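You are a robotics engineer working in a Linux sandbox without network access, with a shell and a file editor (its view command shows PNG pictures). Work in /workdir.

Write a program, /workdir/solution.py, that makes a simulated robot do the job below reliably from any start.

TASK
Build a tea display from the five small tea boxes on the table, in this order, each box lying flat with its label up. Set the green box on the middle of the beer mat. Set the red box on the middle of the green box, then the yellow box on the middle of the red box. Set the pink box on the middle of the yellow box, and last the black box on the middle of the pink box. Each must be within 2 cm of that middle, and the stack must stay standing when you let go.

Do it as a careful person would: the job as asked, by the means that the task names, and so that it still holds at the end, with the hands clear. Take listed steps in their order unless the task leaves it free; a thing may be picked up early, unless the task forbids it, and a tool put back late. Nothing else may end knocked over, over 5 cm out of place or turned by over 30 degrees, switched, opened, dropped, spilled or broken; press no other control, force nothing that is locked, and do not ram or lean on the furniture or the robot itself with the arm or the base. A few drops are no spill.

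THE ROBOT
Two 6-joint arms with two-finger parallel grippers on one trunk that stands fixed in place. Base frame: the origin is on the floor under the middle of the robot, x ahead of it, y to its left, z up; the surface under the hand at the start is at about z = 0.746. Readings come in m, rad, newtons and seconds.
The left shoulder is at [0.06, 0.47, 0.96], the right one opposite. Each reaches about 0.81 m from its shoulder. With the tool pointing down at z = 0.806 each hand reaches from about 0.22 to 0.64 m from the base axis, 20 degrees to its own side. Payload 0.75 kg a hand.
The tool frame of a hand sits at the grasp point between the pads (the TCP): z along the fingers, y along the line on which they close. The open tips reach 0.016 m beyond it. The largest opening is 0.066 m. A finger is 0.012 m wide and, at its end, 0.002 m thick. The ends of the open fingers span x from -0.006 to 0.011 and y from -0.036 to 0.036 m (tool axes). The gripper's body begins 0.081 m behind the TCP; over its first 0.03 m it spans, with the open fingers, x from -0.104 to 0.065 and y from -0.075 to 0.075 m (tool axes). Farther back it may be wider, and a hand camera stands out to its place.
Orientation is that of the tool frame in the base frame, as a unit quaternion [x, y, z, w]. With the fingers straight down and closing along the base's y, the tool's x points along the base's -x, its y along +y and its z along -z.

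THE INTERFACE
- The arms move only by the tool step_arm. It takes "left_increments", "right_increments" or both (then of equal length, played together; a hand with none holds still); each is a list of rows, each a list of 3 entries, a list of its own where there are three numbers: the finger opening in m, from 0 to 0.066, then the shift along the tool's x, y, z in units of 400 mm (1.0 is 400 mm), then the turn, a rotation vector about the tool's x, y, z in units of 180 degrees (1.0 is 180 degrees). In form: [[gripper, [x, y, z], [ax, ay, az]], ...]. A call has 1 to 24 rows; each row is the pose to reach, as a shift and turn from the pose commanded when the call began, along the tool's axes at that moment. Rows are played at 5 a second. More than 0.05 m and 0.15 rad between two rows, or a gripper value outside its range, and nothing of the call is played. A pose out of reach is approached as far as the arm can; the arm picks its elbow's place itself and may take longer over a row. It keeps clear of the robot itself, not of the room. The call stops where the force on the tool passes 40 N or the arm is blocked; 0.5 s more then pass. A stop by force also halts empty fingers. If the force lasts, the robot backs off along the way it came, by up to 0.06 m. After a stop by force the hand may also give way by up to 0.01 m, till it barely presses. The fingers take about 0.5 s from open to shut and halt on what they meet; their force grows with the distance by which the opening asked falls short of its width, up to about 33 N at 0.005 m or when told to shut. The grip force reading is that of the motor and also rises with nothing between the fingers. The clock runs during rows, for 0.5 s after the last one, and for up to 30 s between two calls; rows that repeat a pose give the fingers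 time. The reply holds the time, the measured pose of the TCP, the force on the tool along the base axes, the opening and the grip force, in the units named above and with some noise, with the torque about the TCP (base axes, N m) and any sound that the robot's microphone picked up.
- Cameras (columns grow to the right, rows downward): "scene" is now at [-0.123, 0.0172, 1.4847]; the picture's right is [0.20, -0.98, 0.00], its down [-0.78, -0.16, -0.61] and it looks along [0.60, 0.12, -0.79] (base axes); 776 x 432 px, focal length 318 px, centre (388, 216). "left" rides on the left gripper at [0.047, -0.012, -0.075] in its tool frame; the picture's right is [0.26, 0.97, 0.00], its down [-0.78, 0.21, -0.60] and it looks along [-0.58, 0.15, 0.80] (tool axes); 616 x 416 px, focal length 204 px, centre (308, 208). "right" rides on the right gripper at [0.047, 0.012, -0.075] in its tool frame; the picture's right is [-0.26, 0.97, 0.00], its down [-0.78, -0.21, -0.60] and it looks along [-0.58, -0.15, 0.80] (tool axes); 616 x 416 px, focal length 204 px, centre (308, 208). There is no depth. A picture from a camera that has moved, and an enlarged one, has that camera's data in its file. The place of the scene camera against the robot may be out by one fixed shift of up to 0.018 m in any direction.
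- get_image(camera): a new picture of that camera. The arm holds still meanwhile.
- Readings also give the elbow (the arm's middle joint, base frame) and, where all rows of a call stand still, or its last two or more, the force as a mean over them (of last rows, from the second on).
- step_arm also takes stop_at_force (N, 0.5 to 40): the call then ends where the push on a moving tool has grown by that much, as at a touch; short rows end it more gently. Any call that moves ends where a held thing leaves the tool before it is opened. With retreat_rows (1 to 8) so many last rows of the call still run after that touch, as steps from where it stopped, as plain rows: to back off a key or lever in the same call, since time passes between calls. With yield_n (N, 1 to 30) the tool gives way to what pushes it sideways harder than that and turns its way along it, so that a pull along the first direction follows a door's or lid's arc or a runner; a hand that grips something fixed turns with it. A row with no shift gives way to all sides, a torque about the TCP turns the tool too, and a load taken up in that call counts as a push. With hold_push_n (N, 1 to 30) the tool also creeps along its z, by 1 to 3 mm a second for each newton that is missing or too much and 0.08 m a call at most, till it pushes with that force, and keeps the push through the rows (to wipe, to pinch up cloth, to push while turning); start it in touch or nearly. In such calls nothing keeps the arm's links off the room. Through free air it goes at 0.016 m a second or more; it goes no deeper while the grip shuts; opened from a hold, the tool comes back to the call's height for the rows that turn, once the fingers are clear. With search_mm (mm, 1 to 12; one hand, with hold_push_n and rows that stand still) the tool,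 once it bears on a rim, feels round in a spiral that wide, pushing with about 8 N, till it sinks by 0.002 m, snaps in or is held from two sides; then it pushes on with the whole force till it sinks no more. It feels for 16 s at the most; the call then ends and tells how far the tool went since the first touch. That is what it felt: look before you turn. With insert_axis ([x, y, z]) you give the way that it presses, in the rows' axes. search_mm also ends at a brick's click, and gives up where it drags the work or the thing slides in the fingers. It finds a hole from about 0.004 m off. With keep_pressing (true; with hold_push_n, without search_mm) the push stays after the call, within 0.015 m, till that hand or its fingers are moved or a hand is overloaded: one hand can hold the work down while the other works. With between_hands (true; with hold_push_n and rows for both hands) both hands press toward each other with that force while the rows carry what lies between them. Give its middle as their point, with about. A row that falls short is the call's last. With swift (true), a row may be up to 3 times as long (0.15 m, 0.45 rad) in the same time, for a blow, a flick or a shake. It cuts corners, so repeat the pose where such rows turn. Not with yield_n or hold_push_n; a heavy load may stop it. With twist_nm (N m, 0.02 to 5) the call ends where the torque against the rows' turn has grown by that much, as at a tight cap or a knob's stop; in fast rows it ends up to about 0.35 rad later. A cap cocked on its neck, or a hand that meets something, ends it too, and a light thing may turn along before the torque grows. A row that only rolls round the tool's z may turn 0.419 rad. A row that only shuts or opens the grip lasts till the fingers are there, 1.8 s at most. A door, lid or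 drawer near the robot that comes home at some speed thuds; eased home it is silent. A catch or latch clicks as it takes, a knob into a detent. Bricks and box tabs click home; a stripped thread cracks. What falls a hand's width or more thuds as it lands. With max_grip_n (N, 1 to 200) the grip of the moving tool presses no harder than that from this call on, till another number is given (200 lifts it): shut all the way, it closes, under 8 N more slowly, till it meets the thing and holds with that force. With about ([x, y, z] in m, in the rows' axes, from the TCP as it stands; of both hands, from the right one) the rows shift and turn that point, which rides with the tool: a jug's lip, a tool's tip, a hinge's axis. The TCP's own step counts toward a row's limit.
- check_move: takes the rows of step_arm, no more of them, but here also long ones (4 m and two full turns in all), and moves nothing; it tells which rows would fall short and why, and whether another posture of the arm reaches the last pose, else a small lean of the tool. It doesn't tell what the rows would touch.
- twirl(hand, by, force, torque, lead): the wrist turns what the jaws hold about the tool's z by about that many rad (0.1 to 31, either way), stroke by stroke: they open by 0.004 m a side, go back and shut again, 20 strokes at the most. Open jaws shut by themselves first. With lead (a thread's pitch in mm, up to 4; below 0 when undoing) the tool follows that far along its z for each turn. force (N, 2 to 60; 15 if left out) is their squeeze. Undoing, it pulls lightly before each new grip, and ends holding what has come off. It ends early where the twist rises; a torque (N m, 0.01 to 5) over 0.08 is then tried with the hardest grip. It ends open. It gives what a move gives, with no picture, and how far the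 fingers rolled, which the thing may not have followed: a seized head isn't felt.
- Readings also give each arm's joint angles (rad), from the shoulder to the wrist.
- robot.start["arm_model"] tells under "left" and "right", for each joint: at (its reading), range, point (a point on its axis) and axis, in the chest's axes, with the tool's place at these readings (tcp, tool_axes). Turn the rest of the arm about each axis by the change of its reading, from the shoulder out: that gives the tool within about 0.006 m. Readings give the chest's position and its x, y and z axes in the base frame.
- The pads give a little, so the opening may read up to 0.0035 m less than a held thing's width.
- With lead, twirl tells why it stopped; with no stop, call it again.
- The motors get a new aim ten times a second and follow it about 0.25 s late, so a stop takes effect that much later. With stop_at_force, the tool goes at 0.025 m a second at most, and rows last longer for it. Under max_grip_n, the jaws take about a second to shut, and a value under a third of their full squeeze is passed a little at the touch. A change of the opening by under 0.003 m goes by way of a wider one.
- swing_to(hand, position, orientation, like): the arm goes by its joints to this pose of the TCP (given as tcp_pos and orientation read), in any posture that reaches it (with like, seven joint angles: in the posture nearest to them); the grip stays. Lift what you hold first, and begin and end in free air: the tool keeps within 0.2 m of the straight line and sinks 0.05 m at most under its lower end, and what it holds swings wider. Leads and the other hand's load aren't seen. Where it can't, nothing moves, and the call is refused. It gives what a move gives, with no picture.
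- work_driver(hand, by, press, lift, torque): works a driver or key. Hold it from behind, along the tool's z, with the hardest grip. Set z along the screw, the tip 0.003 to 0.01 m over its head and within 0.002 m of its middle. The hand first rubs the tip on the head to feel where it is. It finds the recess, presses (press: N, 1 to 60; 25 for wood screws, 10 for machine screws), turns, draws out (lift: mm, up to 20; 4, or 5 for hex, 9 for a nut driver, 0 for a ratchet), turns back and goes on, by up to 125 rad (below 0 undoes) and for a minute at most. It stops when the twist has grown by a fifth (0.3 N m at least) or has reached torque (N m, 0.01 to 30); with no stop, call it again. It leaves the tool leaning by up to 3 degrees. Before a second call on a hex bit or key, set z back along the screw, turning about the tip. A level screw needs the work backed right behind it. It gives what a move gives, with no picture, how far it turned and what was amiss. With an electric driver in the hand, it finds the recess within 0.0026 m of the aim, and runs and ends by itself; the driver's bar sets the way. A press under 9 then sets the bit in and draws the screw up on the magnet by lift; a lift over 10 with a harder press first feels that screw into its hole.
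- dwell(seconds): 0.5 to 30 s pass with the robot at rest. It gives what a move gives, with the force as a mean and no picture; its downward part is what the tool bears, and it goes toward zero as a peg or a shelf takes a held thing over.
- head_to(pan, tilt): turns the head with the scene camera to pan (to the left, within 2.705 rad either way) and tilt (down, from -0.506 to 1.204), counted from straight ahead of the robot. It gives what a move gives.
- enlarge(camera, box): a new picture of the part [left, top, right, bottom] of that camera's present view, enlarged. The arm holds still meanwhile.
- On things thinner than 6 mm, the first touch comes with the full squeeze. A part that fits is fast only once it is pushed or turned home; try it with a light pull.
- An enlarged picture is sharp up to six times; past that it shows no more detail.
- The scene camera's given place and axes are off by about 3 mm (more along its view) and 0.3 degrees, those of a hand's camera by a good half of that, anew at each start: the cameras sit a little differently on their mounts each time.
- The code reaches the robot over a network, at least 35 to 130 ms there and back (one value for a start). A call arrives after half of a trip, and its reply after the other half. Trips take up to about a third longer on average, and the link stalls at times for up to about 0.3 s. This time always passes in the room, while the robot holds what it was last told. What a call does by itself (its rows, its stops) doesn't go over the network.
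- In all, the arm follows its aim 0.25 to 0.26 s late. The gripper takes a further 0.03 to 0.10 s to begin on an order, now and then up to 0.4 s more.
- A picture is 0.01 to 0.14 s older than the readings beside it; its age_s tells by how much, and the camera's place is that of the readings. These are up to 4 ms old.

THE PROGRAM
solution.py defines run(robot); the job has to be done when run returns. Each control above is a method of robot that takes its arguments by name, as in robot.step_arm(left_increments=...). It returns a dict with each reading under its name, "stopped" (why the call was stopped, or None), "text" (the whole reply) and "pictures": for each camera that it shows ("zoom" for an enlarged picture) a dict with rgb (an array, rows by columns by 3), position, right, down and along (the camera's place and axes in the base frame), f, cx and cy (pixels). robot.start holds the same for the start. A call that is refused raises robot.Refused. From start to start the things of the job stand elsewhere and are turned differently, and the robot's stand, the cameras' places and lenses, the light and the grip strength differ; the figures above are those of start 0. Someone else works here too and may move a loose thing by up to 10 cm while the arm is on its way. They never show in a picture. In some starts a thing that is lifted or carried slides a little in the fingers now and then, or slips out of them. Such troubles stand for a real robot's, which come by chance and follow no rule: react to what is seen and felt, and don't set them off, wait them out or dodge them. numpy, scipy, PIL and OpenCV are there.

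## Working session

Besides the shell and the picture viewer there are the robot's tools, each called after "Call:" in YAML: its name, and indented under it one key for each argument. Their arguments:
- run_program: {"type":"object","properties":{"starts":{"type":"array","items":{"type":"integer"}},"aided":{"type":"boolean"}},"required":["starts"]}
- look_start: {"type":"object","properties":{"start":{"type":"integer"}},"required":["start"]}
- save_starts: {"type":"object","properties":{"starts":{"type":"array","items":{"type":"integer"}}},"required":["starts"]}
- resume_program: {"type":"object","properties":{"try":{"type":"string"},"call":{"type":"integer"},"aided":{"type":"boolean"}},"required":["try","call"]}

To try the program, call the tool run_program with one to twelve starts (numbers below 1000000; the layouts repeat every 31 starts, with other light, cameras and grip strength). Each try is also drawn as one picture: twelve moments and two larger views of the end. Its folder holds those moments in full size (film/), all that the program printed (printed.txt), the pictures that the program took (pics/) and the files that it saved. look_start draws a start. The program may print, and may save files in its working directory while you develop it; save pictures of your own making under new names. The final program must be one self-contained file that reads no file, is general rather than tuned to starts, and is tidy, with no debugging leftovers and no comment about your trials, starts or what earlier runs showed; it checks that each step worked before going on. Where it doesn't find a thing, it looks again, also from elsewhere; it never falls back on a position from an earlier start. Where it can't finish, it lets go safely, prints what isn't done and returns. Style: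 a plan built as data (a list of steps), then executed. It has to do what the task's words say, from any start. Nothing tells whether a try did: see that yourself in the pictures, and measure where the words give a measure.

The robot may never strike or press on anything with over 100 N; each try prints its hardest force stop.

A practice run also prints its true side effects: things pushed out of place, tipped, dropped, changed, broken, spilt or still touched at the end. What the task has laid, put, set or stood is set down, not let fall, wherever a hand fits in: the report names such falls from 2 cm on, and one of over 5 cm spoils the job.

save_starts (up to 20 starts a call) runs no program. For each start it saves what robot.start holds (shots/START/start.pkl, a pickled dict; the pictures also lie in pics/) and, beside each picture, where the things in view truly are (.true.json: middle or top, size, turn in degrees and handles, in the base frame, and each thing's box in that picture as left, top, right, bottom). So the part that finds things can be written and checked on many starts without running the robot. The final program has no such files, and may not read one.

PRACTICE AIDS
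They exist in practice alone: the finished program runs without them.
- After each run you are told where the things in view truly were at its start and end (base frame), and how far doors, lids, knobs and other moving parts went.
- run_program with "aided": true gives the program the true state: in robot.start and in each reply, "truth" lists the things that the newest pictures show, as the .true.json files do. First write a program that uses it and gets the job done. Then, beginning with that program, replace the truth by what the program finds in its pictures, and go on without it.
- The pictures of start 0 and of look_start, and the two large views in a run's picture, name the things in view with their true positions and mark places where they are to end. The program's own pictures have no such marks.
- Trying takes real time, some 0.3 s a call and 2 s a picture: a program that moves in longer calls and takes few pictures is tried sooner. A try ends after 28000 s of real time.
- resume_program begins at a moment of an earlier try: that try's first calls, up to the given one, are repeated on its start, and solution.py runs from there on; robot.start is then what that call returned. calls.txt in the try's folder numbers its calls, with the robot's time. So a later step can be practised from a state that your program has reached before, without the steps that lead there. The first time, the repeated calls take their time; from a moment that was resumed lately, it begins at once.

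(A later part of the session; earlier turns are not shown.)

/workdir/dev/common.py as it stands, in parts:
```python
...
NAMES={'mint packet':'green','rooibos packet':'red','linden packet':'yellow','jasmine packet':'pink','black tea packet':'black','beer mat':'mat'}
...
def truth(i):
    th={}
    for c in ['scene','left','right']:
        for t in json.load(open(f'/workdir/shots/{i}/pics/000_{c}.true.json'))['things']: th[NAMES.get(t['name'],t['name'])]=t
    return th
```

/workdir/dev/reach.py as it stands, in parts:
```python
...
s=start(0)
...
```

View /workdir/dev/a.png

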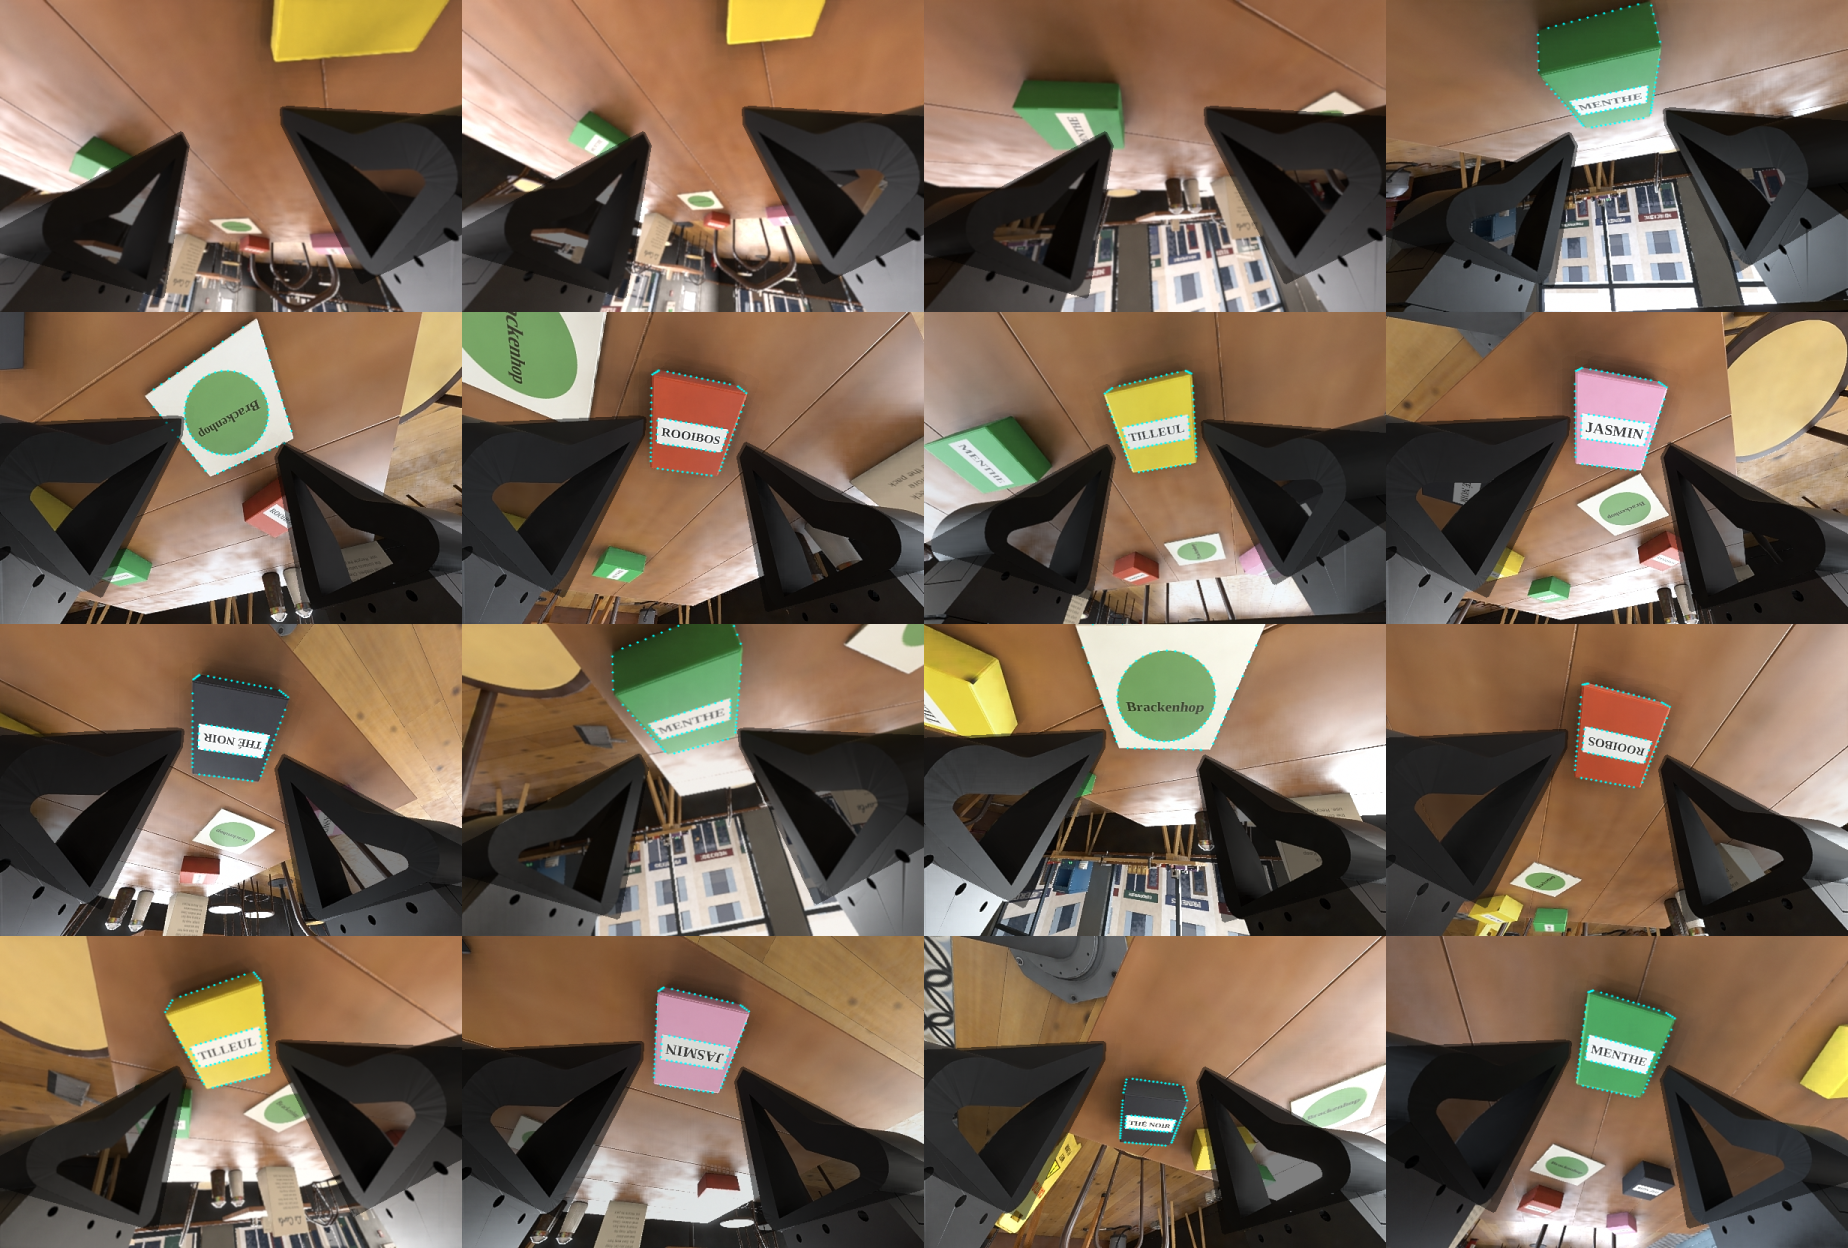

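```bash
cd /workdir; ls; ls dev runs; cat dev/p1_base.py
```

```text
dev
pics
runs
shots
solution.py
start0
dev:
a.png
b.png
col.py
common.py
data.py
dims.py
exp1.py
exp2.py
explib.py
fing.py
fing2.py
fing3.py
j1.py
j2.py
jd.pkl
kin.py
m1.png
m2.png
montage.py
off.pkl
ov.png
ov.py
p1_base.py
p2_vision.py
reach.py
th.py
th.txt
tv.py
vis0.py

runs:
003_start0
004_start1
004_start11
004_start17
004_start20
004_start27
004_start3
004_start30
004_start4
004_start5
004_start8
"""Builds a display of five tea boxes, stacked on a beer mat.

The head camera finds the things.  Each grasp and each setting down is then
steered by the hand's own camera, because the arm's readings are too coarse
for a 60 mm box in a 66 mm opening.  Lengths are in m, angles in rad, and a
pose is a 4 x 4 matrix in the base frame unless its name says otherwise.
"""
import itertools
from collections import namedtuple

import cv2
import numpy as np
from numpy.linalg import inv, norm
from scipy import ndimage
from scipy.spatial.transform import Rotation

# ---------------------------------------------------------------- the job

Step = namedtuple("Step", "box onto")
PLAN = [
    Step("green", "mat"),
    Step("red", "green"),
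    Step("yellow", "red"),
    Step("pink", "yellow"),
    Step("black", "pink"),
]
BOXES = [step.box for step in PLAN]
TOLERANCE = 0.02

TABLE_Z = 0.746
BOX_HALF = np.array([0.030, 0.035, 0.014])  # the label runs along x
MAT_HALF = np.array([0.0475, 0.0475, 0.0015])
LABEL_HALF = np.array([0.0256, 0.0099])
DISC_RADIUS = 0.0361
UP = np.array([0.0, 0.0, 1.0])
DEG = np.pi / 180


class Trouble(Exception):
    """An attempt failed; the robot looks again and makes a new one."""


# ---------------------------------------------------------------- geometry

def pose(axes=np.eye(3), place=(0, 0, 0)):
    matrix = np.eye(4)
    matrix[:3, :3], matrix[:3, 3] = axes, place
    return matrix


def turn(vector):
    return Rotation.from_rotvec(vector).as_matrix()


def turn_of(axes):
    return Rotation.from_matrix(axes[:3, :3]).as_rotvec()


def rot_z(angle):
    c, s = np.cos(angle), np.sin(angle)
    return np.array([[c, -s, 0], [s, c, 0], [0, 0, 1]])


def rot_y(angle):
    c, s = np.cos(angle), np.sin(angle)
    return np.array([[c, 0, s], [0, 1, 0], [-s, 0, c]])


def apply(frame, points):
    return np.asarray(points) @ frame[:3, :3].T + frame[:3, 3]


def shifted(frame, shift):
    return pose(frame[:3, :3], frame[:3, 3] + shift)


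def between(a, b, share):
    axes = turn(share * turn_of(b[:3, :3] @ a[:3, :3].T)) @ a[:3, :3]
    return pose(axes, a[:3, 3] + share * (b[:3, 3] - a[:3, 3]))


def wrap(angle, period=2 * np.pi):
    return (angle + period / 2) % period - period / 2


def bearing(vector):
    return np.arctan2(vector[1], vector[0])


def yaw_of(frame):
    return bearing(frame[:3, 0])


def apart(a, b):
    """The distance between two poses, seen from above."""
    return norm(a[:2, 3] - b[:2, 3])


def half_size(name):
    return MAT_HALF if name == "mat" else BOX_HALF


def corners(half):
    return np.array(list(itertools.product((-1, 1), repeat=3))) * half


def ramp(value, zero, one):
    return np.clip((value - zero) / (one - zero), 0, 1)
```

```bash
cd /workdir; cat dev/p2_vision.py
```

```text
# ---------------------------------------------------------------- pictures

# Hue (middle and half width, degrees), saturation and brightness ranges.
SHADES = {
    "green": ((130, 42), (0.17, 2), (0.08, 2)),
    "red": ((0, 17), (0.38, 2), (0.12, 2)),
    "yellow": ((60, 17), (0.28, 2), (0.2, 2)),
    "pink": ((-42, 42), (0.09, 0.55), (0.3, 2)),
    "black": ((0, 360), (-1, 0.3), (-1, 0.55)),
    "pale": ((0, 360), (-1, 0.22), (0.45, 2)),
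}


def shade(rgb, name):
    """How well each colour of a picture fits a named one, from 0 to 1."""
    hsv = cv2.cvtColor((rgb + 4) / np.float32(259), cv2.COLOR_RGB2HSV)
    hue, sat, val = np.moveaxis(hsv, -1, 0)
    (middle, width), sats, vals = SHADES[name]
    fit = ramp(abs(wrap(hue - middle, 360)), width + 3, width - 3)
    for value, (low, high) in ((sat, sats), (val, vals)):
        fit = fit * ramp(value, low - 0.04, low + 0.04) * ramp(value, high + 0.04, high - 0.04)
    return fit.astype(np.float32)


class View:
    """A picture with its camera's pose and a mask of what is hidden in it."""

    def __init__(self, picture, camera=None):
        self.rgb = np.asarray(picture["rgb"], np.float32)
        self.focal = picture["f"]
        self.centre = np.array([picture["cx"], picture["cy"]]) - 0.5
        self.camera = camera_pose(picture) if camera is None else camera
        self.clear = np.ones(self.rgb.shape[:2], np.float32)

    def project(self, points):
        local = (np.asarray(points) - self.camera[:3, 3]) @ self.camera[:3, :3]
        return self.centre + self.focal * local[..., :2] / np.maximum(local[..., 2:], 0.004)

    def colours(self, pixels):
        return cv2.remap(self.rgb, pixels.astype(np.float32), None, cv2.INTER_LINEAR,
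                         borderMode=cv2.BORDER_REPLICATE)

    def shows(self, pixels):
        return cv2.remap(self.clear, pixels.astype(np.float32), None, cv2.INTER_LINEAR)

    def hide(self, points, margin):
        """Masks the convex body with these corners, and a margin in pixels."""
        hull = cv2.convexHull(np.clip(self.project(points), -2e4, 2e4).round().astype(np.int32))
        cv2.fillConvexPoly(self.clear, hull, 0)
        cv2.polylines(self.clear, [hull], True, 0, max(1, int(2 * margin)))

    def pixels_per_m(self, point):
        return self.focal / max((point - self.camera[:3, 3]) @ self.camera[:3, 2], 0.02)


def camera_pose(picture):
    axes = np.stack([picture["right"], picture["down"], picture["along"]], axis=1)
    return pose(Rotation.from_matrix(axes).as_matrix(), picture["position"])


# Sample points on a thing's edges, the edges' directions, steps that lead
# out of the coloured side, and the colour of that side.
Outline = namedtuple("Outline", "points along outward colour")


def line_samples(start, end, outward, colour, count):
    share = np.linspace(0.1, 0.9, count)[:, None]
    start, end = np.asarray(start, float), np.asarray(end, float)
    return Outline(start + share * (end - start), np.tile((end - start) / norm(end - start), (count, 1)),
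                   np.tile(outward, (count, 1)), np.full(count, colour))


def joined(outlines):
    return Outline(*map(np.concatenate, zip(*outlines)))


def rectangle(half, height, colour, sense, spacing):
    """The edges of a level rectangle, coloured inside (sense 1) or outside (-1)."""
    axes, parts = np.eye(3), []
    for (i, k), side in itertools.product(((0, 1), (1, 0)), (-1, 1)):
        middle, reach = UP * height + side * axes[i] * half[i], axes[k] * half[k]
        parts.append(line_samples(middle - reach, middle + reach, sense * side * axes[i], colour,
                                  int(2 * half[k] / spacing)))
    return joined(parts)


def outline(name, eye):
    """The edges of a thing that show from eye, both in the thing's own frame."""
    if name == "mat":
        angles = np.linspace(0, 2 * np.pi, 48, endpoint=False)
        spokes = np.stack([np.cos(angles), np.sin(angles), 0 * angles], axis=1)
        disc = Outline(UP * MAT_HALF[2] + DISC_RADIUS * spokes, np.cross(UP, spokes), spokes, np.full(48, "green"))
        return joined([disc, rectangle(MAT_HALF, MAT_HALF[2], "pale", 1, 0.008)])
    half, axes, parts = BOX_HALF, np.eye(3), []
    for i, j, k in ((0, 1, 2), (1, 2, 0), (2, 0, 1)):
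        for a, b in itertools.product((-1, 1), repeat=2):
            if (a * eye[i] > half[i]) != (b * eye[j] > half[j]):
                outward = a * axes[i] + b * axes[j]
                middle, reach = outward * half, axes[k] * half[k]
                parts.append(line_samples(middle - reach, middle + reach, outward, name, int(400 * half[k])))
    if eye[2] - half[2] > 0.15 * norm(eye):
        parts.append(rectangle(LABEL_HALF, half[2], name, -1, 0.004))
    return joined(parts)


# One finger in the tool frame, with y counted outward from its pad: the three
# edges that the hand camera sees at its tip, and the corners of its body.
FINGER_EDGES = [
    ((0.0084, 0.0036, 0.0159), (0.0146, 0.0170, -0.015), (1, 1, 0)),
    ((0.0089, 0.0, 0.0159), (-0.0009, 0.0, 0.0159), (0, 0, 1)),
    ((-0.0009, 0.0, 0.0159), (-0.0121, 0.0031, -0.015), (-1, 0, 0)),
]
FINGER_BODY = np.array([(-0.001, 0, 0.016), (0.009, 0, 0.016), (0.0084, 0.0036, 0.016),
                        (-0.027, 0.005, -0.058), (0.029, 0.002, -0.055), (0.0225, 0.035, -0.055)])


def finger_points(points, opening, side):
    return (np.asarray(points) + (0, opening / 2, 0)) * (1, side, 1)


def finger_outline(opening):
    return joined([line_samples(finger_points(start, opening, side), finger_points(end, opening, side),
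                                np.multiply(outward, (1, side, 1)), "black", 10)
                   for side in (-1, 1) for start, end, outward in FINGER_EDGES])


def edge_offsets(view, pixels, normals, colours, reach):
    """Along each normal, how far off the given colour ends, and whether it does."""
    steps = np.arange(-reach - 2, reach + 2.01, 0.5)
    line = pixels[:, None] + steps[:, None] * normals[:, None]
    across = (normals[:, ::-1] * (1, -1))[:, None]
    profile = sum(view.colours(line + k * across) for k in (-1, 0, 1)) / 3
    inside = np.zeros(profile.shape[:2])
    for colour in set(colours):
        inside[colours == colour] = shade(profile[colours == colour], colour)
    level = np.sqrt(profile + 4)
    contrast = norm(level[:, 6:-2] - level[:, 2:-6], axis=2)
    before, after, steps = inside[:, :-8], inside[:, 8:], steps[4:-4]
    merit = contrast * before * (1.1 - after) * (1 - 0.4 * (steps / reach) ** 2)
    rows, best = np.arange(len(pixels)), merit.argmax(axis=1)
    near = np.clip(best[:, None] + np.arange(-2, 3), 1, len(steps) - 2)
    peak = near[rows, contrast[rows[:, None], near].argmax(axis=1)]
    a, b, c = (contrast[rows, peak + k] for k in (-1, 0, 1))
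    fraction = np.clip(0.5 * (a - c) / np.minimum(a - 2 * b + c, -1e-6), -1, 1)
    return steps[peak] + 0.5 * fraction, merit[rows, best] > 0.25


# share: of the visible outline, the part that lies on edges of the picture.
Fit = namedtuple("Fit", "pose share visible")


def fit_outline(view, model, guess, slack, reach=0.005):
    """Moves a thing's pose till its outline lies on the picture's edges.

    model(eye) gives the outline; slack is how far the guess may be out, in
    shift along and turn about the axes of the view's frame.
    """
    change, frame = np.zeros(6), guess
    reach = max(reach * view.pixels_per_m(guess[:3, 3]), 3)
    for span in np.geomspace(reach, 2, 7):
        shape = model(apply(inv(frame), view.camera[:3, 3]))
        pixels = view.project(apply(frame, shape.points))
        normals = (view.project(apply(frame, shape.points + 1e-4 * shape.along)) - pixels)[:, ::-1] * (1, -1)
        outward = view.project(apply(frame, shape.points + 1e-4 * shape.outward)) - pixels
        normals *= (np.sign((normals * outward).sum(axis=1) + 1e-12) / (norm(normals, axis=1) + 1e-12))[:, None]
        visible = view.shows(pixels[None])[0] > 0.99
        offsets, found = edge_offsets(view, pixels, normals, shape.colour, np.ceil(span))
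        targets = pixels + offsets[:, None] * normals
        found &= visible & (view.shows(targets[None])[0] > 0.99)
        for _ in range(3):
            points = apply(frame, shape.points)
            pixels = view.project(points)
            misses = ((targets - pixels) * normals).sum(axis=1)
            by_shift = np.stack([((view.project(points + 1e-5 * axis) - pixels) * normals).sum(axis=1) / 1e-5
                                 for axis in np.eye(3)], axis=1)
            slope = np.hstack([by_shift, np.cross(points - frame[:3, 3], by_shift)])
            weight = found / (1 + (misses / (0.35 * span)) ** 2) ** 2 / span ** 2
            stiffness = 1 / np.asarray(slack) ** 2
            change += np.linalg.solve(slope.T * weight @ slope + np.diag(stiffness),
                                      slope.T * weight @ misses - stiffness * change)
            frame = pose(turn(change[3:]) @ guess[:3, :3], guess[:3, 3] + change[:3])
    close = max(1.2, 0.0005 * view.pixels_per_m(frame[:3, 3]))
    return Fit(frame, (found & (abs(misses) < close)).sum() / max(visible.sum(), 1), visible.mean())


def pattern_masks(name, yaw, cell):
    """Where a thing's top shows which colour, as weights seen from above."""
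    side = np.arange(-int(0.066 / cell), int(0.066 / cell) + 1) * cell
    x, y, _ = np.moveaxis(np.stack(np.broadcast_arrays(side[:, None], side, 0.0), axis=-1) @ rot_z(yaw), -1, 0)
    if name == "mat":
        radius = np.hypot(x, y)
        border = (np.maximum(abs(x), abs(y)) < MAT_HALF[0] - cell / 2) & (radius > DISC_RADIUS + cell)
        return [("green", radius < DISC_RADIUS - cell), ("pale", border)]
    flanks = [(abs(x) < BOX_HALF[0]) & (abs(y - at) < 0.011) for at in (-0.023, 0.023)]
    return [(name, flanks[0]), (name, flanks[1]), ("pale", (abs(x) < LABEL_HALF[0]) & (abs(y) < LABEL_HALF[1]))]


def search_level(view, name, middle, radius, yaws, cell=0.002):
    """The likeliest poses of a thing that lies level, at about middle's height."""
    side = np.arange(-radius - 0.05, radius + 0.05, cell)
    grid = middle + np.stack(np.broadcast_arrays(side[:, None], side, half_size(name)[2]), axis=-1)
    pixels = view.project(grid)
    rgb, shown = view.colours(pixels), view.shows(pixels)
    own = "green" if name == "mat" else name
    fits = {own: shade(rgb, own)}
    fits["pale"] = shade(rgb, "pale") * (1 - fits[own])
    if name != "mat":
        fits["pale"] = cv2.morphologyEx(fits["pale"], cv2.MORPH_CLOSE, np.ones((3, 3)))
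    scores = np.ones((len(yaws),) + shown.shape, np.float32)
    for score, yaw in zip(scores, yaws):
        for colour, mask in pattern_masks(name, yaw, cell):
            weights = (mask / mask.sum()).astype(np.float32)
            score *= cv2.filter2D(fits[colour] * shown + 0.6 * (1 - shown), -1, weights, borderType=cv2.BORDER_CONSTANT)
    best, found = scores.max(axis=0) * shown, []
    while len(found) < 3 and best.max() > 0.12:
        i, j = np.unravel_index(best.argmax(), best.shape)
        found.append(pose(rot_z(yaws[scores[:, i, j].argmax()]), (*grid[i, j, :2], middle[2])))
        best[norm(grid[..., :2] - grid[i, j, :2], axis=-1) < 0.03] = 0
    return found


def find_level(view, name, middle, radius, yaws, slack):
    """The best fit of a level thing with its print up, or None."""
    for guess in search_level(view, name, middle, radius, yaws):
        fit = fit_outline(view, lambda eye: outline(name, eye), guess, slack)
        if fit.share > 0.55 and fit.visible > 0.45:
            return fit
    return None
```

```bash
cd /workdir; cat dev/kin.py dev/explib.py dev/exp2.py dev/common.py dev/data.py dev/tv.py dev/th.py
```

```text
import numpy as np
from scipy.spatial.transform import Rotation as Rot
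def Rz(a): c,s=np.cos(a),np.sin(a); return np.array([[c,-s,0],[s,c,0],[0,0,1.]])
def Ry(a): c,s=np.cos(a),np.sin(a); return np.array([[c,0,s],[0,1.,0],[-s,0,c]])
SH={'left':np.array([.06,.47,.96]),'right':np.array([.06,-.47,.96])}
UP=np.hypot(.0596,.3); OFF=np.arctan2(.0596,.3); FORE=.3; HAND=.1997
# canonical joints (right arm signs); left flips 0,3,5
def canon(h,q7):
    q=np.array(q7)[[0,1,3,4,5,6]]
    return q*([-1,1,1,-1,1,-1] if h=='left' else 1)
def fk(h,q):
    R1=Rz(q[0])@Ry(q[1]); e=SH[h]+R1@[.0596,0,.3]
    R2=R1@Ry(q[2]); w=e+R2@[0,0,FORE]
    R=R2@Rz(q[3])@Ry(q[4])@Rz(q[5])
    return w+R@[0,0,HAND],R
def ik(h,p,R):
    w=p-R[:,2]*HAND-SH[h]
    a=np.arctan2(w[1],w[0]); r=np.hypot(w[0],w[1]); d=np.hypot(r,w[2])
    c=np.clip((d*d-UP*UP-FORE*FORE)/(2*UP*FORE),-1,1); b=np.arccos(c)
    s=np.arctan2(r,w[2])-np.arctan2(FORE*np.sin(b),UP+FORE*np.cos(b))-OFF; e=b+OFF
    M=(Rz(a)@Ry(s+e)).T@R
    return np.array([a,s,e,np.arctan2(M[1,2],M[0,2]),np.arccos(np.clip(M[2,2],-1,1)),np.arctan2(M[2,1],-M[2,0])])
import numpy as np, pickle, os, time
from scipy.spatial.transform import Rotation as Rot
LOG=[]
def slim(r):
    return r
def call(robot,name,tag=None,**kw):
    r=getattr(robot,name)(**kw)
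    LOG.append((tag,name,kw,r))
    return r
def save(name='log.pkl'):
    pickle.dump(LOG,open(name,'wb'))
def toolR(head,lean=0.0):
    # head: direction (rad) in which the tool leans / camera looks
    R0=np.diag([-1.,1,-1])
    return Rot.from_euler('z',head).as_matrix()@Rot.from_euler('y',-lean).as_matrix()@R0
class Hand:
    def __init__(s,robot,name):
        s.robot=robot; s.name=name; s.r=robot.start; s.grip=0.066
        s.p,s.R=s.read()
    def read(s):
        return np.array(s.r[s.name+'_tcp_pos']),Rot.from_quat(s.r[s.name+'_orientation']).as_matrix()
    def report(s,tag=''):
        p,R=s.read()
        print(tag,s.name,'t',s.r['time'],'cmd',np.round(s.p,4),'err mm',np.round((p-s.p)*1e3,1),'rot deg',np.round(np.degrees(Rot.from_matrix(R@s.R.T).as_rotvec()),2),'F',s.r[s.name+'_wrist_force'],'w',s.r[s.name+'_gripper_width'],s.r[s.name+'_gripper_force'],'stop',s.r['stopped'],list(s.r.get('pictures',{})))
    def swing(s,p,R,tag='swing',**kw):
        s.r=call(s.robot,'swing_to',tag,hand=s.name,position=list(map(float,p)),orientation=Rot.from_matrix(R).as_quat().tolist(),**kw)
        s.p,s.R=np.array(p,float),R; s.report(tag)
    def move(s,p,R=None,grip=None,step=0.04,rstep=0.12,hold=0,tag='move',**kw):
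        R=s.R if R is None else R
        if grip is not None: s.grip=grip
        d=s.R.T@(np.array(p)-s.p); w=Rot.from_matrix(s.R.T@R).as_rotvec()
        n=int(max(1,np.ceil(np.linalg.norm(d)/step),np.ceil(np.linalg.norm(w)/rstep)))
        if n+hold>24:
            s.move(s.p+s.R@d/2,s.R@Rot.from_rotvec(w/2).as_matrix(),step=step,rstep=rstep,tag=tag,**kw)
            return s.move(p,R,step=step,rstep=rstep,hold=hold,tag=tag,**kw)
        rows=[[s.grip,(d*min(1,k/n)/0.4).tolist(),(w*min(1,k/n)/np.pi).tolist()] for k in range(1,n+1+hold)]
        s.r=call(s.robot,'step_arm',tag,**{s.name+'_increments':rows},**kw)
        s.p,s.R=np.array(p,float),R; s.report(tag)
        return s.r
NAMES={'mint packet':'green','rooibos packet':'red','linden packet':'yellow','jasmine packet':'pink','black tea packet':'black','beer mat':'mat'}
def proj(c,P):
    d=np.asarray(P)-c['position']; z=d@c['along']
    return np.stack([c['cx']+c['f']*(d@c['right'])/z,c['cy']+c['f']*(d@c['down'])/z],-1)
def need(h,p,d):
    for th in range(0,46,1):
        R=toolR(d,np.radians(th))
        if np.linalg.norm(p-R[:,2]*HAND-SH[h])<0.585 and np.linalg.norm(p+[0,0,.12]-R[:,2]*HAND-SH[h])<0.598: return th
    return 99
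def run(robot):
    rng=np.random.default_rng(int(abs(robot.start['left_tcp_pos'][0])*1e4))
    LOG.append(('start','start',{},robot.start))
    H={h:Hand(robot,h) for h in SH}
    park=lambda h:np.array([0.30,0.52 if h=='left' else -0.52,1.05])
    try:
        for h in H: H[h].swing(park(h),toolR(0))
        call(robot,'head_to','head',pan=0.0,tilt=0.88)
        r=call(robot,'get_image','scene',camera='scene'); c=r['pictures']['scene']
        T={NAMES[t['name']]:t for t in r['truth'] if t['name'] in NAMES}
        uv=proj(c,[[x,y,.76] for x in (.2,.9) for y in (-.5,.5)])
        call(robot,'enlarge','table',camera='scene',box=[int(v) for v in (*np.maximum(uv.min(0),0),*np.minimum(uv.max(0),[776,432]))])
        uv=proj(c,[t['centre'] for t in T.values()])
        call(robot,'enlarge','things',camera='scene',box=[int(v) for v in (*(uv.min(0)-25),*(uv.max(0)+25))])
        for n,t in T.items():
            p=np.array(t['centre']); best=None
            for h in H:
                rad=np.arctan2(*(p-SH[h])[1::-1])
                for d in ([np.radians(t['yaw']+90),np.radians(t['yaw']-90)] if n!='mat' else [rad]):
                    off=abs((d-rad+np.pi)%(2*np.pi)-np.pi)
                    if off>np.pi/2: continue
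                    k=need(h,p,d)
                    if best is None or k+off<best[0]: best=(k+off,h,d,k)
            if best[3]>45:
                h=min(H,key=lambda h:np.linalg.norm(p-SH[h])); d=np.arctan2(*(p-SH[h])[1::-1]); k=need(h,p,d)
                if k>45: continue
            else: _,h,d,k=best
            A=H[h]; R=toolR(d,np.radians(k))
            up=np.array([p[0],p[1],0.96]); w=up-R[:,2]*HAND-SH[h]
            if np.linalg.norm(w)>0.58:
                u=np.array([w[0],w[1],0]); r0=np.linalg.norm(u); up-=u/r0*(r0-np.sqrt(.58**2-w[2]**2))
            A.move(up,R,tag='up')
            A.move([p[0],p[1],0.87],R,step=0.025,tag='h87'); call(robot,'get_image',n+'87',camera=h)
            A.move([p[0],p[1],0.812],R,step=0.015,tag='h81'); call(robot,'get_image',n+'81',camera=h)
            if n in('black','red'): call(robot,'enlarge',n+'81z',camera=h,box=[158,40,458,240])
            A.move([p[0],p[1],0.87],R,step=0.015,tag='back')
            for i in range(3):
                q=ik(h,A.p,A.R); q2=q+rng.choice([-1,1],6)*[.03,.07,.07,.04,.05,.06]
                p2,R2=fk(h,q2)
                if p2[2]>0.86 and q2[2]>0.42: A.move(p2,R2,step=0.015,rstep=0.05,tag='rnd')
            A.move(up,R,tag='up')
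            A.move(park(h),toolR(0),tag='park')
    finally:
        save()
import pickle, json, numpy as np
NAMES={'mint packet':'green','rooibos packet':'red','linden packet':'yellow','jasmine packet':'pink','black tea packet':'black','beer mat':'mat'}
def start(i): return pickle.load(open(f'/workdir/shots/{i}/start.pkl','rb'))
def truth(i):
    th={}
    for c in ['scene','left','right']:
        for t in json.load(open(f'/workdir/shots/{i}/pics/000_{c}.true.json'))['things']: th[NAMES.get(t['name'],t['name'])]=t
    return th
import pickle,glob,numpy as np
from common import NAMES
def pics(pattern='../runs/004_*/log.pkl'):
    for f in sorted(glob.glob(pattern)):
        L=pickle.load(open(f,'rb')); run=f.split('/')[2]
        for tag,name,kw,r in L:
            if name in('get_image','enlarge'):
                p=list(r['pictures'].values())[0]
                yield run,tag,kw['camera'],p,r,{NAMES.get(t['name'],t['name']):t for t in r.get('truth',[])}
def sheet(ims,cols,out,scale=1):
    import cv2
    h=max(i.shape[0] for i in ims); w=max(i.shape[1] for i in ims)
    ims=[cv2.copyMakeBorder(i,0,h-i.shape[0],0,w-i.shape[1],0) for i in ims]
    while len(ims)%cols: ims.append(ims[0]*0)
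    M=np.vstack([np.hstack(ims[i:i+cols]) for i in range(0,len(ims),cols)])
    cv2.imwrite(out,cv2.resize(M[:,:,::-1],None,fx=scale,fy=scale,interpolation=cv2.INTER_AREA))
from data import *
import time
exec(open('p1_base.py').read()); exec(open('p2_vision.py').read())
from fing2 import MOUNT
np.set_printoptions(suppress=True,precision=2,linewidth=200)
def draw(v,fit,name,im=None,col=(0,255,255)):
    im=v.rgb.astype(np.uint8).copy() if im is None else im
    if fit is not None:
        T=fit.pose if hasattr(fit,'pose') else fit
        o=outline(name,apply(inv(T),v.camera[:3,3]))
        for u in v.project(apply(T,o.points)): cv2.circle(im,tuple(np.round(np.clip(u,-1e4,1e4)*16).astype(int)),14,col,-1,cv2.LINE_AA,4)
    return im
def tpose(t): return pose(rot_z(t['yaw']*DEG),t['centre'])
if __name__=='__main__':
  ims=[]
  for run,tag,cam,c,r,T in pics():
    if tag not in('things','table'): continue
    v=View(c); im=None; t0=time.time(); E=[]
    for n in BOXES+['mat']:
        f=find_level(v,n,np.array([.55,0,TABLE_Z+half_size(n)[2]]),.45,np.arange(0,90 if n=='mat' else 180,15)*DEG,[.02,.02,1e-4,1e-3,1e-3,.3])
        if f is None: print('MISS',run,tag,n); continue
        im=draw(v,f,n,im); E.append([*(f.pose[:2,3]-T[n]['centre'][:2])*1e3,wrap(yaw_of(f.pose)/DEG-T[n]['yaw'],90 if n=='mat' else 180),f.share])
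    E=np.array(E); print(run,tag,round(time.time()-t0,2),'mean',E.mean(0),'std',E.std(0),'share',E[:,3])
    if tag=='things': ims.append(im)
  sheet(ims[:6],2,'a.png')
from tv import *
off=pickle.load(open('off.pkl','rb'))
ims=[]; rows=[]
for run,tag,cam,c,r,T in pics():
    if tag[-2:] not in('81','87'): continue
    n=tag[:-2]; M=pose(MOUNT[cam][1],MOUNT[cam][0]); tool=camera_pose(c)@inv(M)
    v=View(c,M); ff=fit_outline(v,lambda e:finger_outline(.066),np.eye(4),[.002]*3+[1e-4]*3,reach=.004)
    o=-ff.pose[:3,3]; 
    M=shifted(M,off[run,cam]); v=View(c,tool@M)
    for s in(-1,1): v.hide(apply(tool,finger_points(FINGER_BODY,.066,s)),3)
    if n not in T: continue
    t0=time.time()
    f=find_level(v,n,np.array(T[n]['centre']),.04,(T[n]['yaw']+np.arange(-10,11,5))*DEG,[.01,.01,.01,.05,.05,.1])
    im=draw(v,f,n); im[v.clear<1]//=2
    if f is None: print('MISS',run,tag); ims.insert(0,im); continue
    if tag[-2:]=='81': ims.append(im)
    true=tpose(T[n])@inv(f.pose)@tool
    e=(true[:3,3]-tool[:3,3])*1e3; w=turn_of(inv(tool)@true)/DEG
    print(run[4:].ljust(8),cam[0],tag.ljust(9),'share %.2f vis %.2f'%(f.share,f.visible),'dp',np.round(e,1),'rot(tool)',np.round(w,1),'  finger',np.round((o-off[run,cam])*1e3,1),round(ff.share,2))
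sheet(ims[:16],4,'a.png',.75)
```

```bash
cd /workdir/dev; cat reach.py; cat fing2.py | head -40; python3 - <<'E'
from common import *
for i in range(31):
    T=truth(i); print(i,' '.join('%s(%.2f,%.2f,%d)'%(n[:3] if n in NAMES.values() else n[:6],*t['centre'][:2],t['yaw']) for n,t in T.items()))
E
```

```text
from common import *
from scipy.spatial.transform import Rotation as Rot
s=start(0)
for h in ['left','right']:
    m=s['arm_model'][h]; P=np.array(m['point']); A=np.array(m['axis'])
    print(h,np.linalg.norm(P[3]-P[1]),np.linalg.norm(P[5]-P[3]),np.linalg.norm(np.array(m['tcp'])-P[5]))
    # zero pose
    R=np.eye(3); t=np.zeros(3)
    for j in range(7):
        if j==2: continue
        print(j,np.round(R@P[j]+t,4),np.round(R@A[j],3))
        Rj=Rot.from_rotvec(A[j]/np.linalg.norm(A[j])*-m['at'][j]).as_matrix()
        t=t+R@(P[j]-Rj@P[j]); R=R@Rj
    print('tcp',R@m['tcp']+t, np.round(R@np.array(m['tool_axes']).T,3))
SH={'L':np.array([.06,.47,.96]),'R':np.array([.06,-.47,.96])}
def need(p,d,sh,lim=0.595):
    for th in range(0,70,1):
        w=np.array(p)-0.2*np.array([np.sin(np.radians(th))*np.cos(d),np.sin(np.radians(th))*np.sin(d),-np.cos(np.radians(th))])
        if np.linalg.norm(w-sh)<lim: return th
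    return 99
for i in range(31):
    T=truth(i); out=f'{i:2d} '
    m=T['mat']['centre']
    out+='mat '+' '.join(f"{k}{need([m[0],m[1],.9],np.arctan2(m[1]-sh[1],m[0]-sh[0]),sh):2d}" for k,sh in SH.items())
    for c in ['green','red','yellow','pink','black']:
        p=T[c]['centre']; y=np.radians(T[c]['yaw']+90)
        r=[min(need(p,y,sh),need(p,y+np.pi,sh)) for sh in SH.values()]
        out+=f' | {c[:3]} L{r[0]:2d} R{r[1]:2d}'+('*' if min(r)>40 else ' ')
    print(out)
from data import *
import cv2
from common import start
MOUNT={}
for h,s in (('left',-1),('right',1)):
    al=np.array([-.5768,-s*.1528,.8025]); al/=np.linalg.norm(al); r=np.array([-s*.256,.9667,0]); r-=al*(r@al); r/=np.linalg.norm(r)
    MOUNT[h]=(np.array([.0472,s*.0125,-.0753]),np.stack([r,np.cross(al,r),al],1))
if __name__=='__main__':
  ims=[]
  P=[p for p in pics() if p[1][-2:] in('81','87')]
  for h in ['left','right']:
    p0,R=MOUNT[h]
    for side in (-1,1):
        X,Z=np.meshgrid(np.arange(-.04,.05,.0002),np.arange(-.08,.03,.0002))
        Pt=np.stack([X,X*0+side*.033,Z],-1); d=(Pt-p0)@R
        acc=[]
        for c in [p[3] for p in P if p[2]==h]:
            u=(c['cx']+c['f']*d[...,0]/np.maximum(d[...,2],1e-3)-.5).astype(np.float32); v=(c['cy']+c['f']*d[...,1]/np.maximum(d[...,2],1e-3)-.5).astype(np.float32)
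            acc.append(cv2.remap(c['rgb'],u,v,cv2.INTER_LINEAR))
        im=(255*(np.mean(acc,0)/255)**.6).astype(np.uint8)
        for x in np.arange(-.04,.05,.01): cv2.line(im,(int(round((x+.04)/.0002)),0),(int(round((x+.04)/.0002)),999),(0,255,255) if abs(x)<1e-6 else (0,120,120),1)
        for z in np.arange(-.08,.03,.01): cv2.line(im,(0,int(round((z+.08)/.0002))),(999,int(round((z+.08)/.0002))),(0,255,255) if abs(z)<1e-6 else (0,120,120),1)
        ims.append(im)
  sheet(ims,4,'a.png')
0 gre(0.62,-0.24,29) mat(0.62,-0.12,-24) red(0.50,-0.09,-122) yel(0.52,-0.28,-31) pin(0.52,0.08,-130) bla(0.40,-0.08,-164)
1 gre(0.62,-0.09,86) mat(0.46,0.19,-87) red(0.59,0.20,22) yel(0.46,-0.06,173) pin(0.34,0.24,52) bla(0.33,0.09,-63) table (0.82,0.29,-90)
2 gre(0.64,-0.26,-147) mat(0.60,-0.05,63) red(0.60,0.07,-160) yel(0.43,-0.17,-49) pin(0.38,0.07,-26) bla(0.40,-0.06,171)
3 gre(0.52,-0.31,-152) mat(0.53,-0.02,-63) red(0.65,0.17,-173) yel(0.39,-0.16,-109) pin(0.41,0.22,121) bla(0.32,0.06,23) table (0.79,0.09,-90)
4 gre(0.59,0.09,-83) mat(0.40,0.22,-1) red(0.54,0.35,83) yel(0.35,-0.08,45) pin(0.35,0.36,58) bla(0.27,0.22,-27) table (0.77,0.28,-90)
5 gre(0.64,-0.13,-165) mat(0.65,0.10,177) red(0.65,0.20,-46) yel(0.43,-0.23,158) pin(0.46,0.19,97) bla(0.40,0.03,-38)
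6 gre(0.64,-0.11,-174) mat(0.63,0.08,160) red(0.65,0.26,108) yel(0.34,-0.09,-155) pin(0.45,0.30,122) bla(0.35,0.12,125)
7 gre(0.57,-0.28,107) mat(0.57,0.03,8) red(0.67,0.14,-94) yel(0.50,-0.12,129) pin(0.38,0.18,-130) bla(0.37,0.04,-11)
8 gre(0.41,-0.44,-31) mat(0.29,-0.35,-45) red(0.60,-0.11,-130) yel(0.24,-0.25,-38) pin(0.41,0.03,-105) bla(0.30,-0.17,-171) pepper(0.56,-0.48,45) salt c(0.60,-0.45,45) table (0.67,-0.35,-135)
9 gre(0.59,0.08,-91) mat(0.47,0.16,60) red(0.61,0.31,154) yel(0.36,-0.04,32) pin(0.43,0.37,86) bla(0.26,0.22,51)
10 gre(0.58,-0.03,61) mat(0.63,0.17,88) red(0.69,0.33,-2) yel(0.42,0.11,92) pin(0.49,0.31,-161) bla(0.26,0.22,-96)
11 gre(0.64,-0.09,99) mat(0.60,0.08,67) red(0.63,0.39,-172) yel(0.52,-0.05,126) pin(0.37,0.22,-78) bla(0.36,0.02,23)
12 gre(0.60,-0.06,57) mat(0.63,0.12,-24) red(0.47,0.22,111) yel(0.41,-0.05,-6) pin(0.33,0.25,42) bla(0.40,0.05,54) table (0.77,0.27,-90)
13 gre(0.64,-0.09,-66) mat(0.45,0.12,2) red(0.59,0.06,143) yel(0.45,-0.29,86) pin(0.47,0.25,105) bla(0.37,-0.05,21) table (0.79,0.14,-90)
14 gre(0.55,-0.01,-140) mat(0.58,0.14,-69) red(0.66,0.24,5) yel(0.35,-0.02,39) pin(0.34,0.22,42) bla(0.45,0.10,50)
15 gre(0.54,-0.01,114) mat(0.39,0.12,77) red(0.52,0.15,44) yel(0.44,-0.11,-175) pin(0.33,0.35,-138) bla(0.27,0.13,-139) table (0.68,0.24,-90) pepper(0.70,0.07,90) salt c(0.70,0.12,90)
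16 gre(0.65,-0.18,-5) mat(0.56,-0.01,96) red(0.59,0.20,105) yel(0.37,-0.13,-5) pin(0.53,0.10,-80) bla(0.39,-0.02,166)
17 gre(0.53,0.28,0) mat(0.50,0.05,-24) red(0.45,-0.07,150) yel(0.75,0.33,111) pin(0.66,-0.18,-143) bla(0.64,0.06,166) table (0.31,-0.09,90) salt c(0.29,0.03,-90) pepper(0.29,0.08,-90)
18 gre(0.65,-0.12,65) mat(0.60,0.06,-89) red(0.55,0.22,72) yel(0.47,-0.07,-50) pin(0.36,0.27,88) bla(0.32,0.16,-29)
19 gre(0.51,-0.20,-149) mat(0.56,-0.06,119) red(0.49,0.17,-78) yel(0.39,-0.20,-66) pin(0.34,0.12,72) bla(0.42,-0.02,130)
20 gre(0.70,-0.26,3) mat(0.56,-0.03,163) red(0.51,0.13,-149) yel(0.39,-0.19,-115) pin(0.37,0.20,-7) bla(0.33,-0.00,49)
21 gre(0.58,-0.16,-102) mat(0.60,0.12,-179) red(0.51,0.25,-16) yel(0.47,0.05,-54) pin(0.44,0.15,171) bla(0.33,0.10,-127)
22 gre(0.55,-0.06,-152) mat(0.64,0.08,-113) red(0.61,0.29,-158) yel(0.42,-0.16,-14) pin(0.36,0.29,-176) bla(0.38,0.13,101)
23 gre(0.69,-0.28,86) mat(0.60,-0.04,-155) red(0.56,0.10,-26) yel(0.49,-0.32,56) pin(0.44,-0.09,-24) bla(0.43,-0.18,89)
24 gre(0.56,-0.04,-90) mat(0.59,0.13,-171) red(0.66,0.25,25) yel(0.35,-0.02,91) pin(0.45,0.31,-76) bla(0.42,0.11,109)
25 gre(0.64,-0.10,23) mat(0.60,0.10,-40) red(0.47,0.35,-82) yel(0.39,-0.13,5) pin(0.44,0.13,105) bla(0.33,0.13,119) table (0.82,0.24,-90) salt c(0.84,0.12,90) pepper(0.84,0.07,90)
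26 gre(0.69,-0.20,-139) mat(0.49,-0.01,-121) red(0.49,0.12,48) yel(0.37,-0.13,53) pin(0.52,0.23,-93) bla(0.33,0.03,16)
27 gre(0.49,-0.00,114) mat(0.51,0.19,-147) red(0.55,0.31,-91) yel(0.40,-0.15,20) pin(0.26,0.30,3) bla(0.25,0.05,74) table (0.70,0.24,-90) salt c(0.72,0.12,90) pepper(0.72,0.07,90)
28 gre(0.67,-0.15,143) mat(0.50,-0.01,63) red(0.65,0.18,31) yel(0.36,-0.10,143) pin(0.35,0.25,-148) bla(0.34,0.15,-84)
29 gre(0.49,-0.21,-13) mat(0.60,0.10,-102) red(0.61,0.24,88) yel(0.38,-0.12,-179) pin(0.45,0.29,142) bla(0.36,-0.03,74) table (0.79,0.14,-90)
30 gre(0.50,-0.26,-11) mat(0.48,-0.15,90) red(0.58,-0.05,-166) yel(0.25,-0.29,-162) pin(0.39,0.06,-175) bla(0.39,-0.19,21)
```

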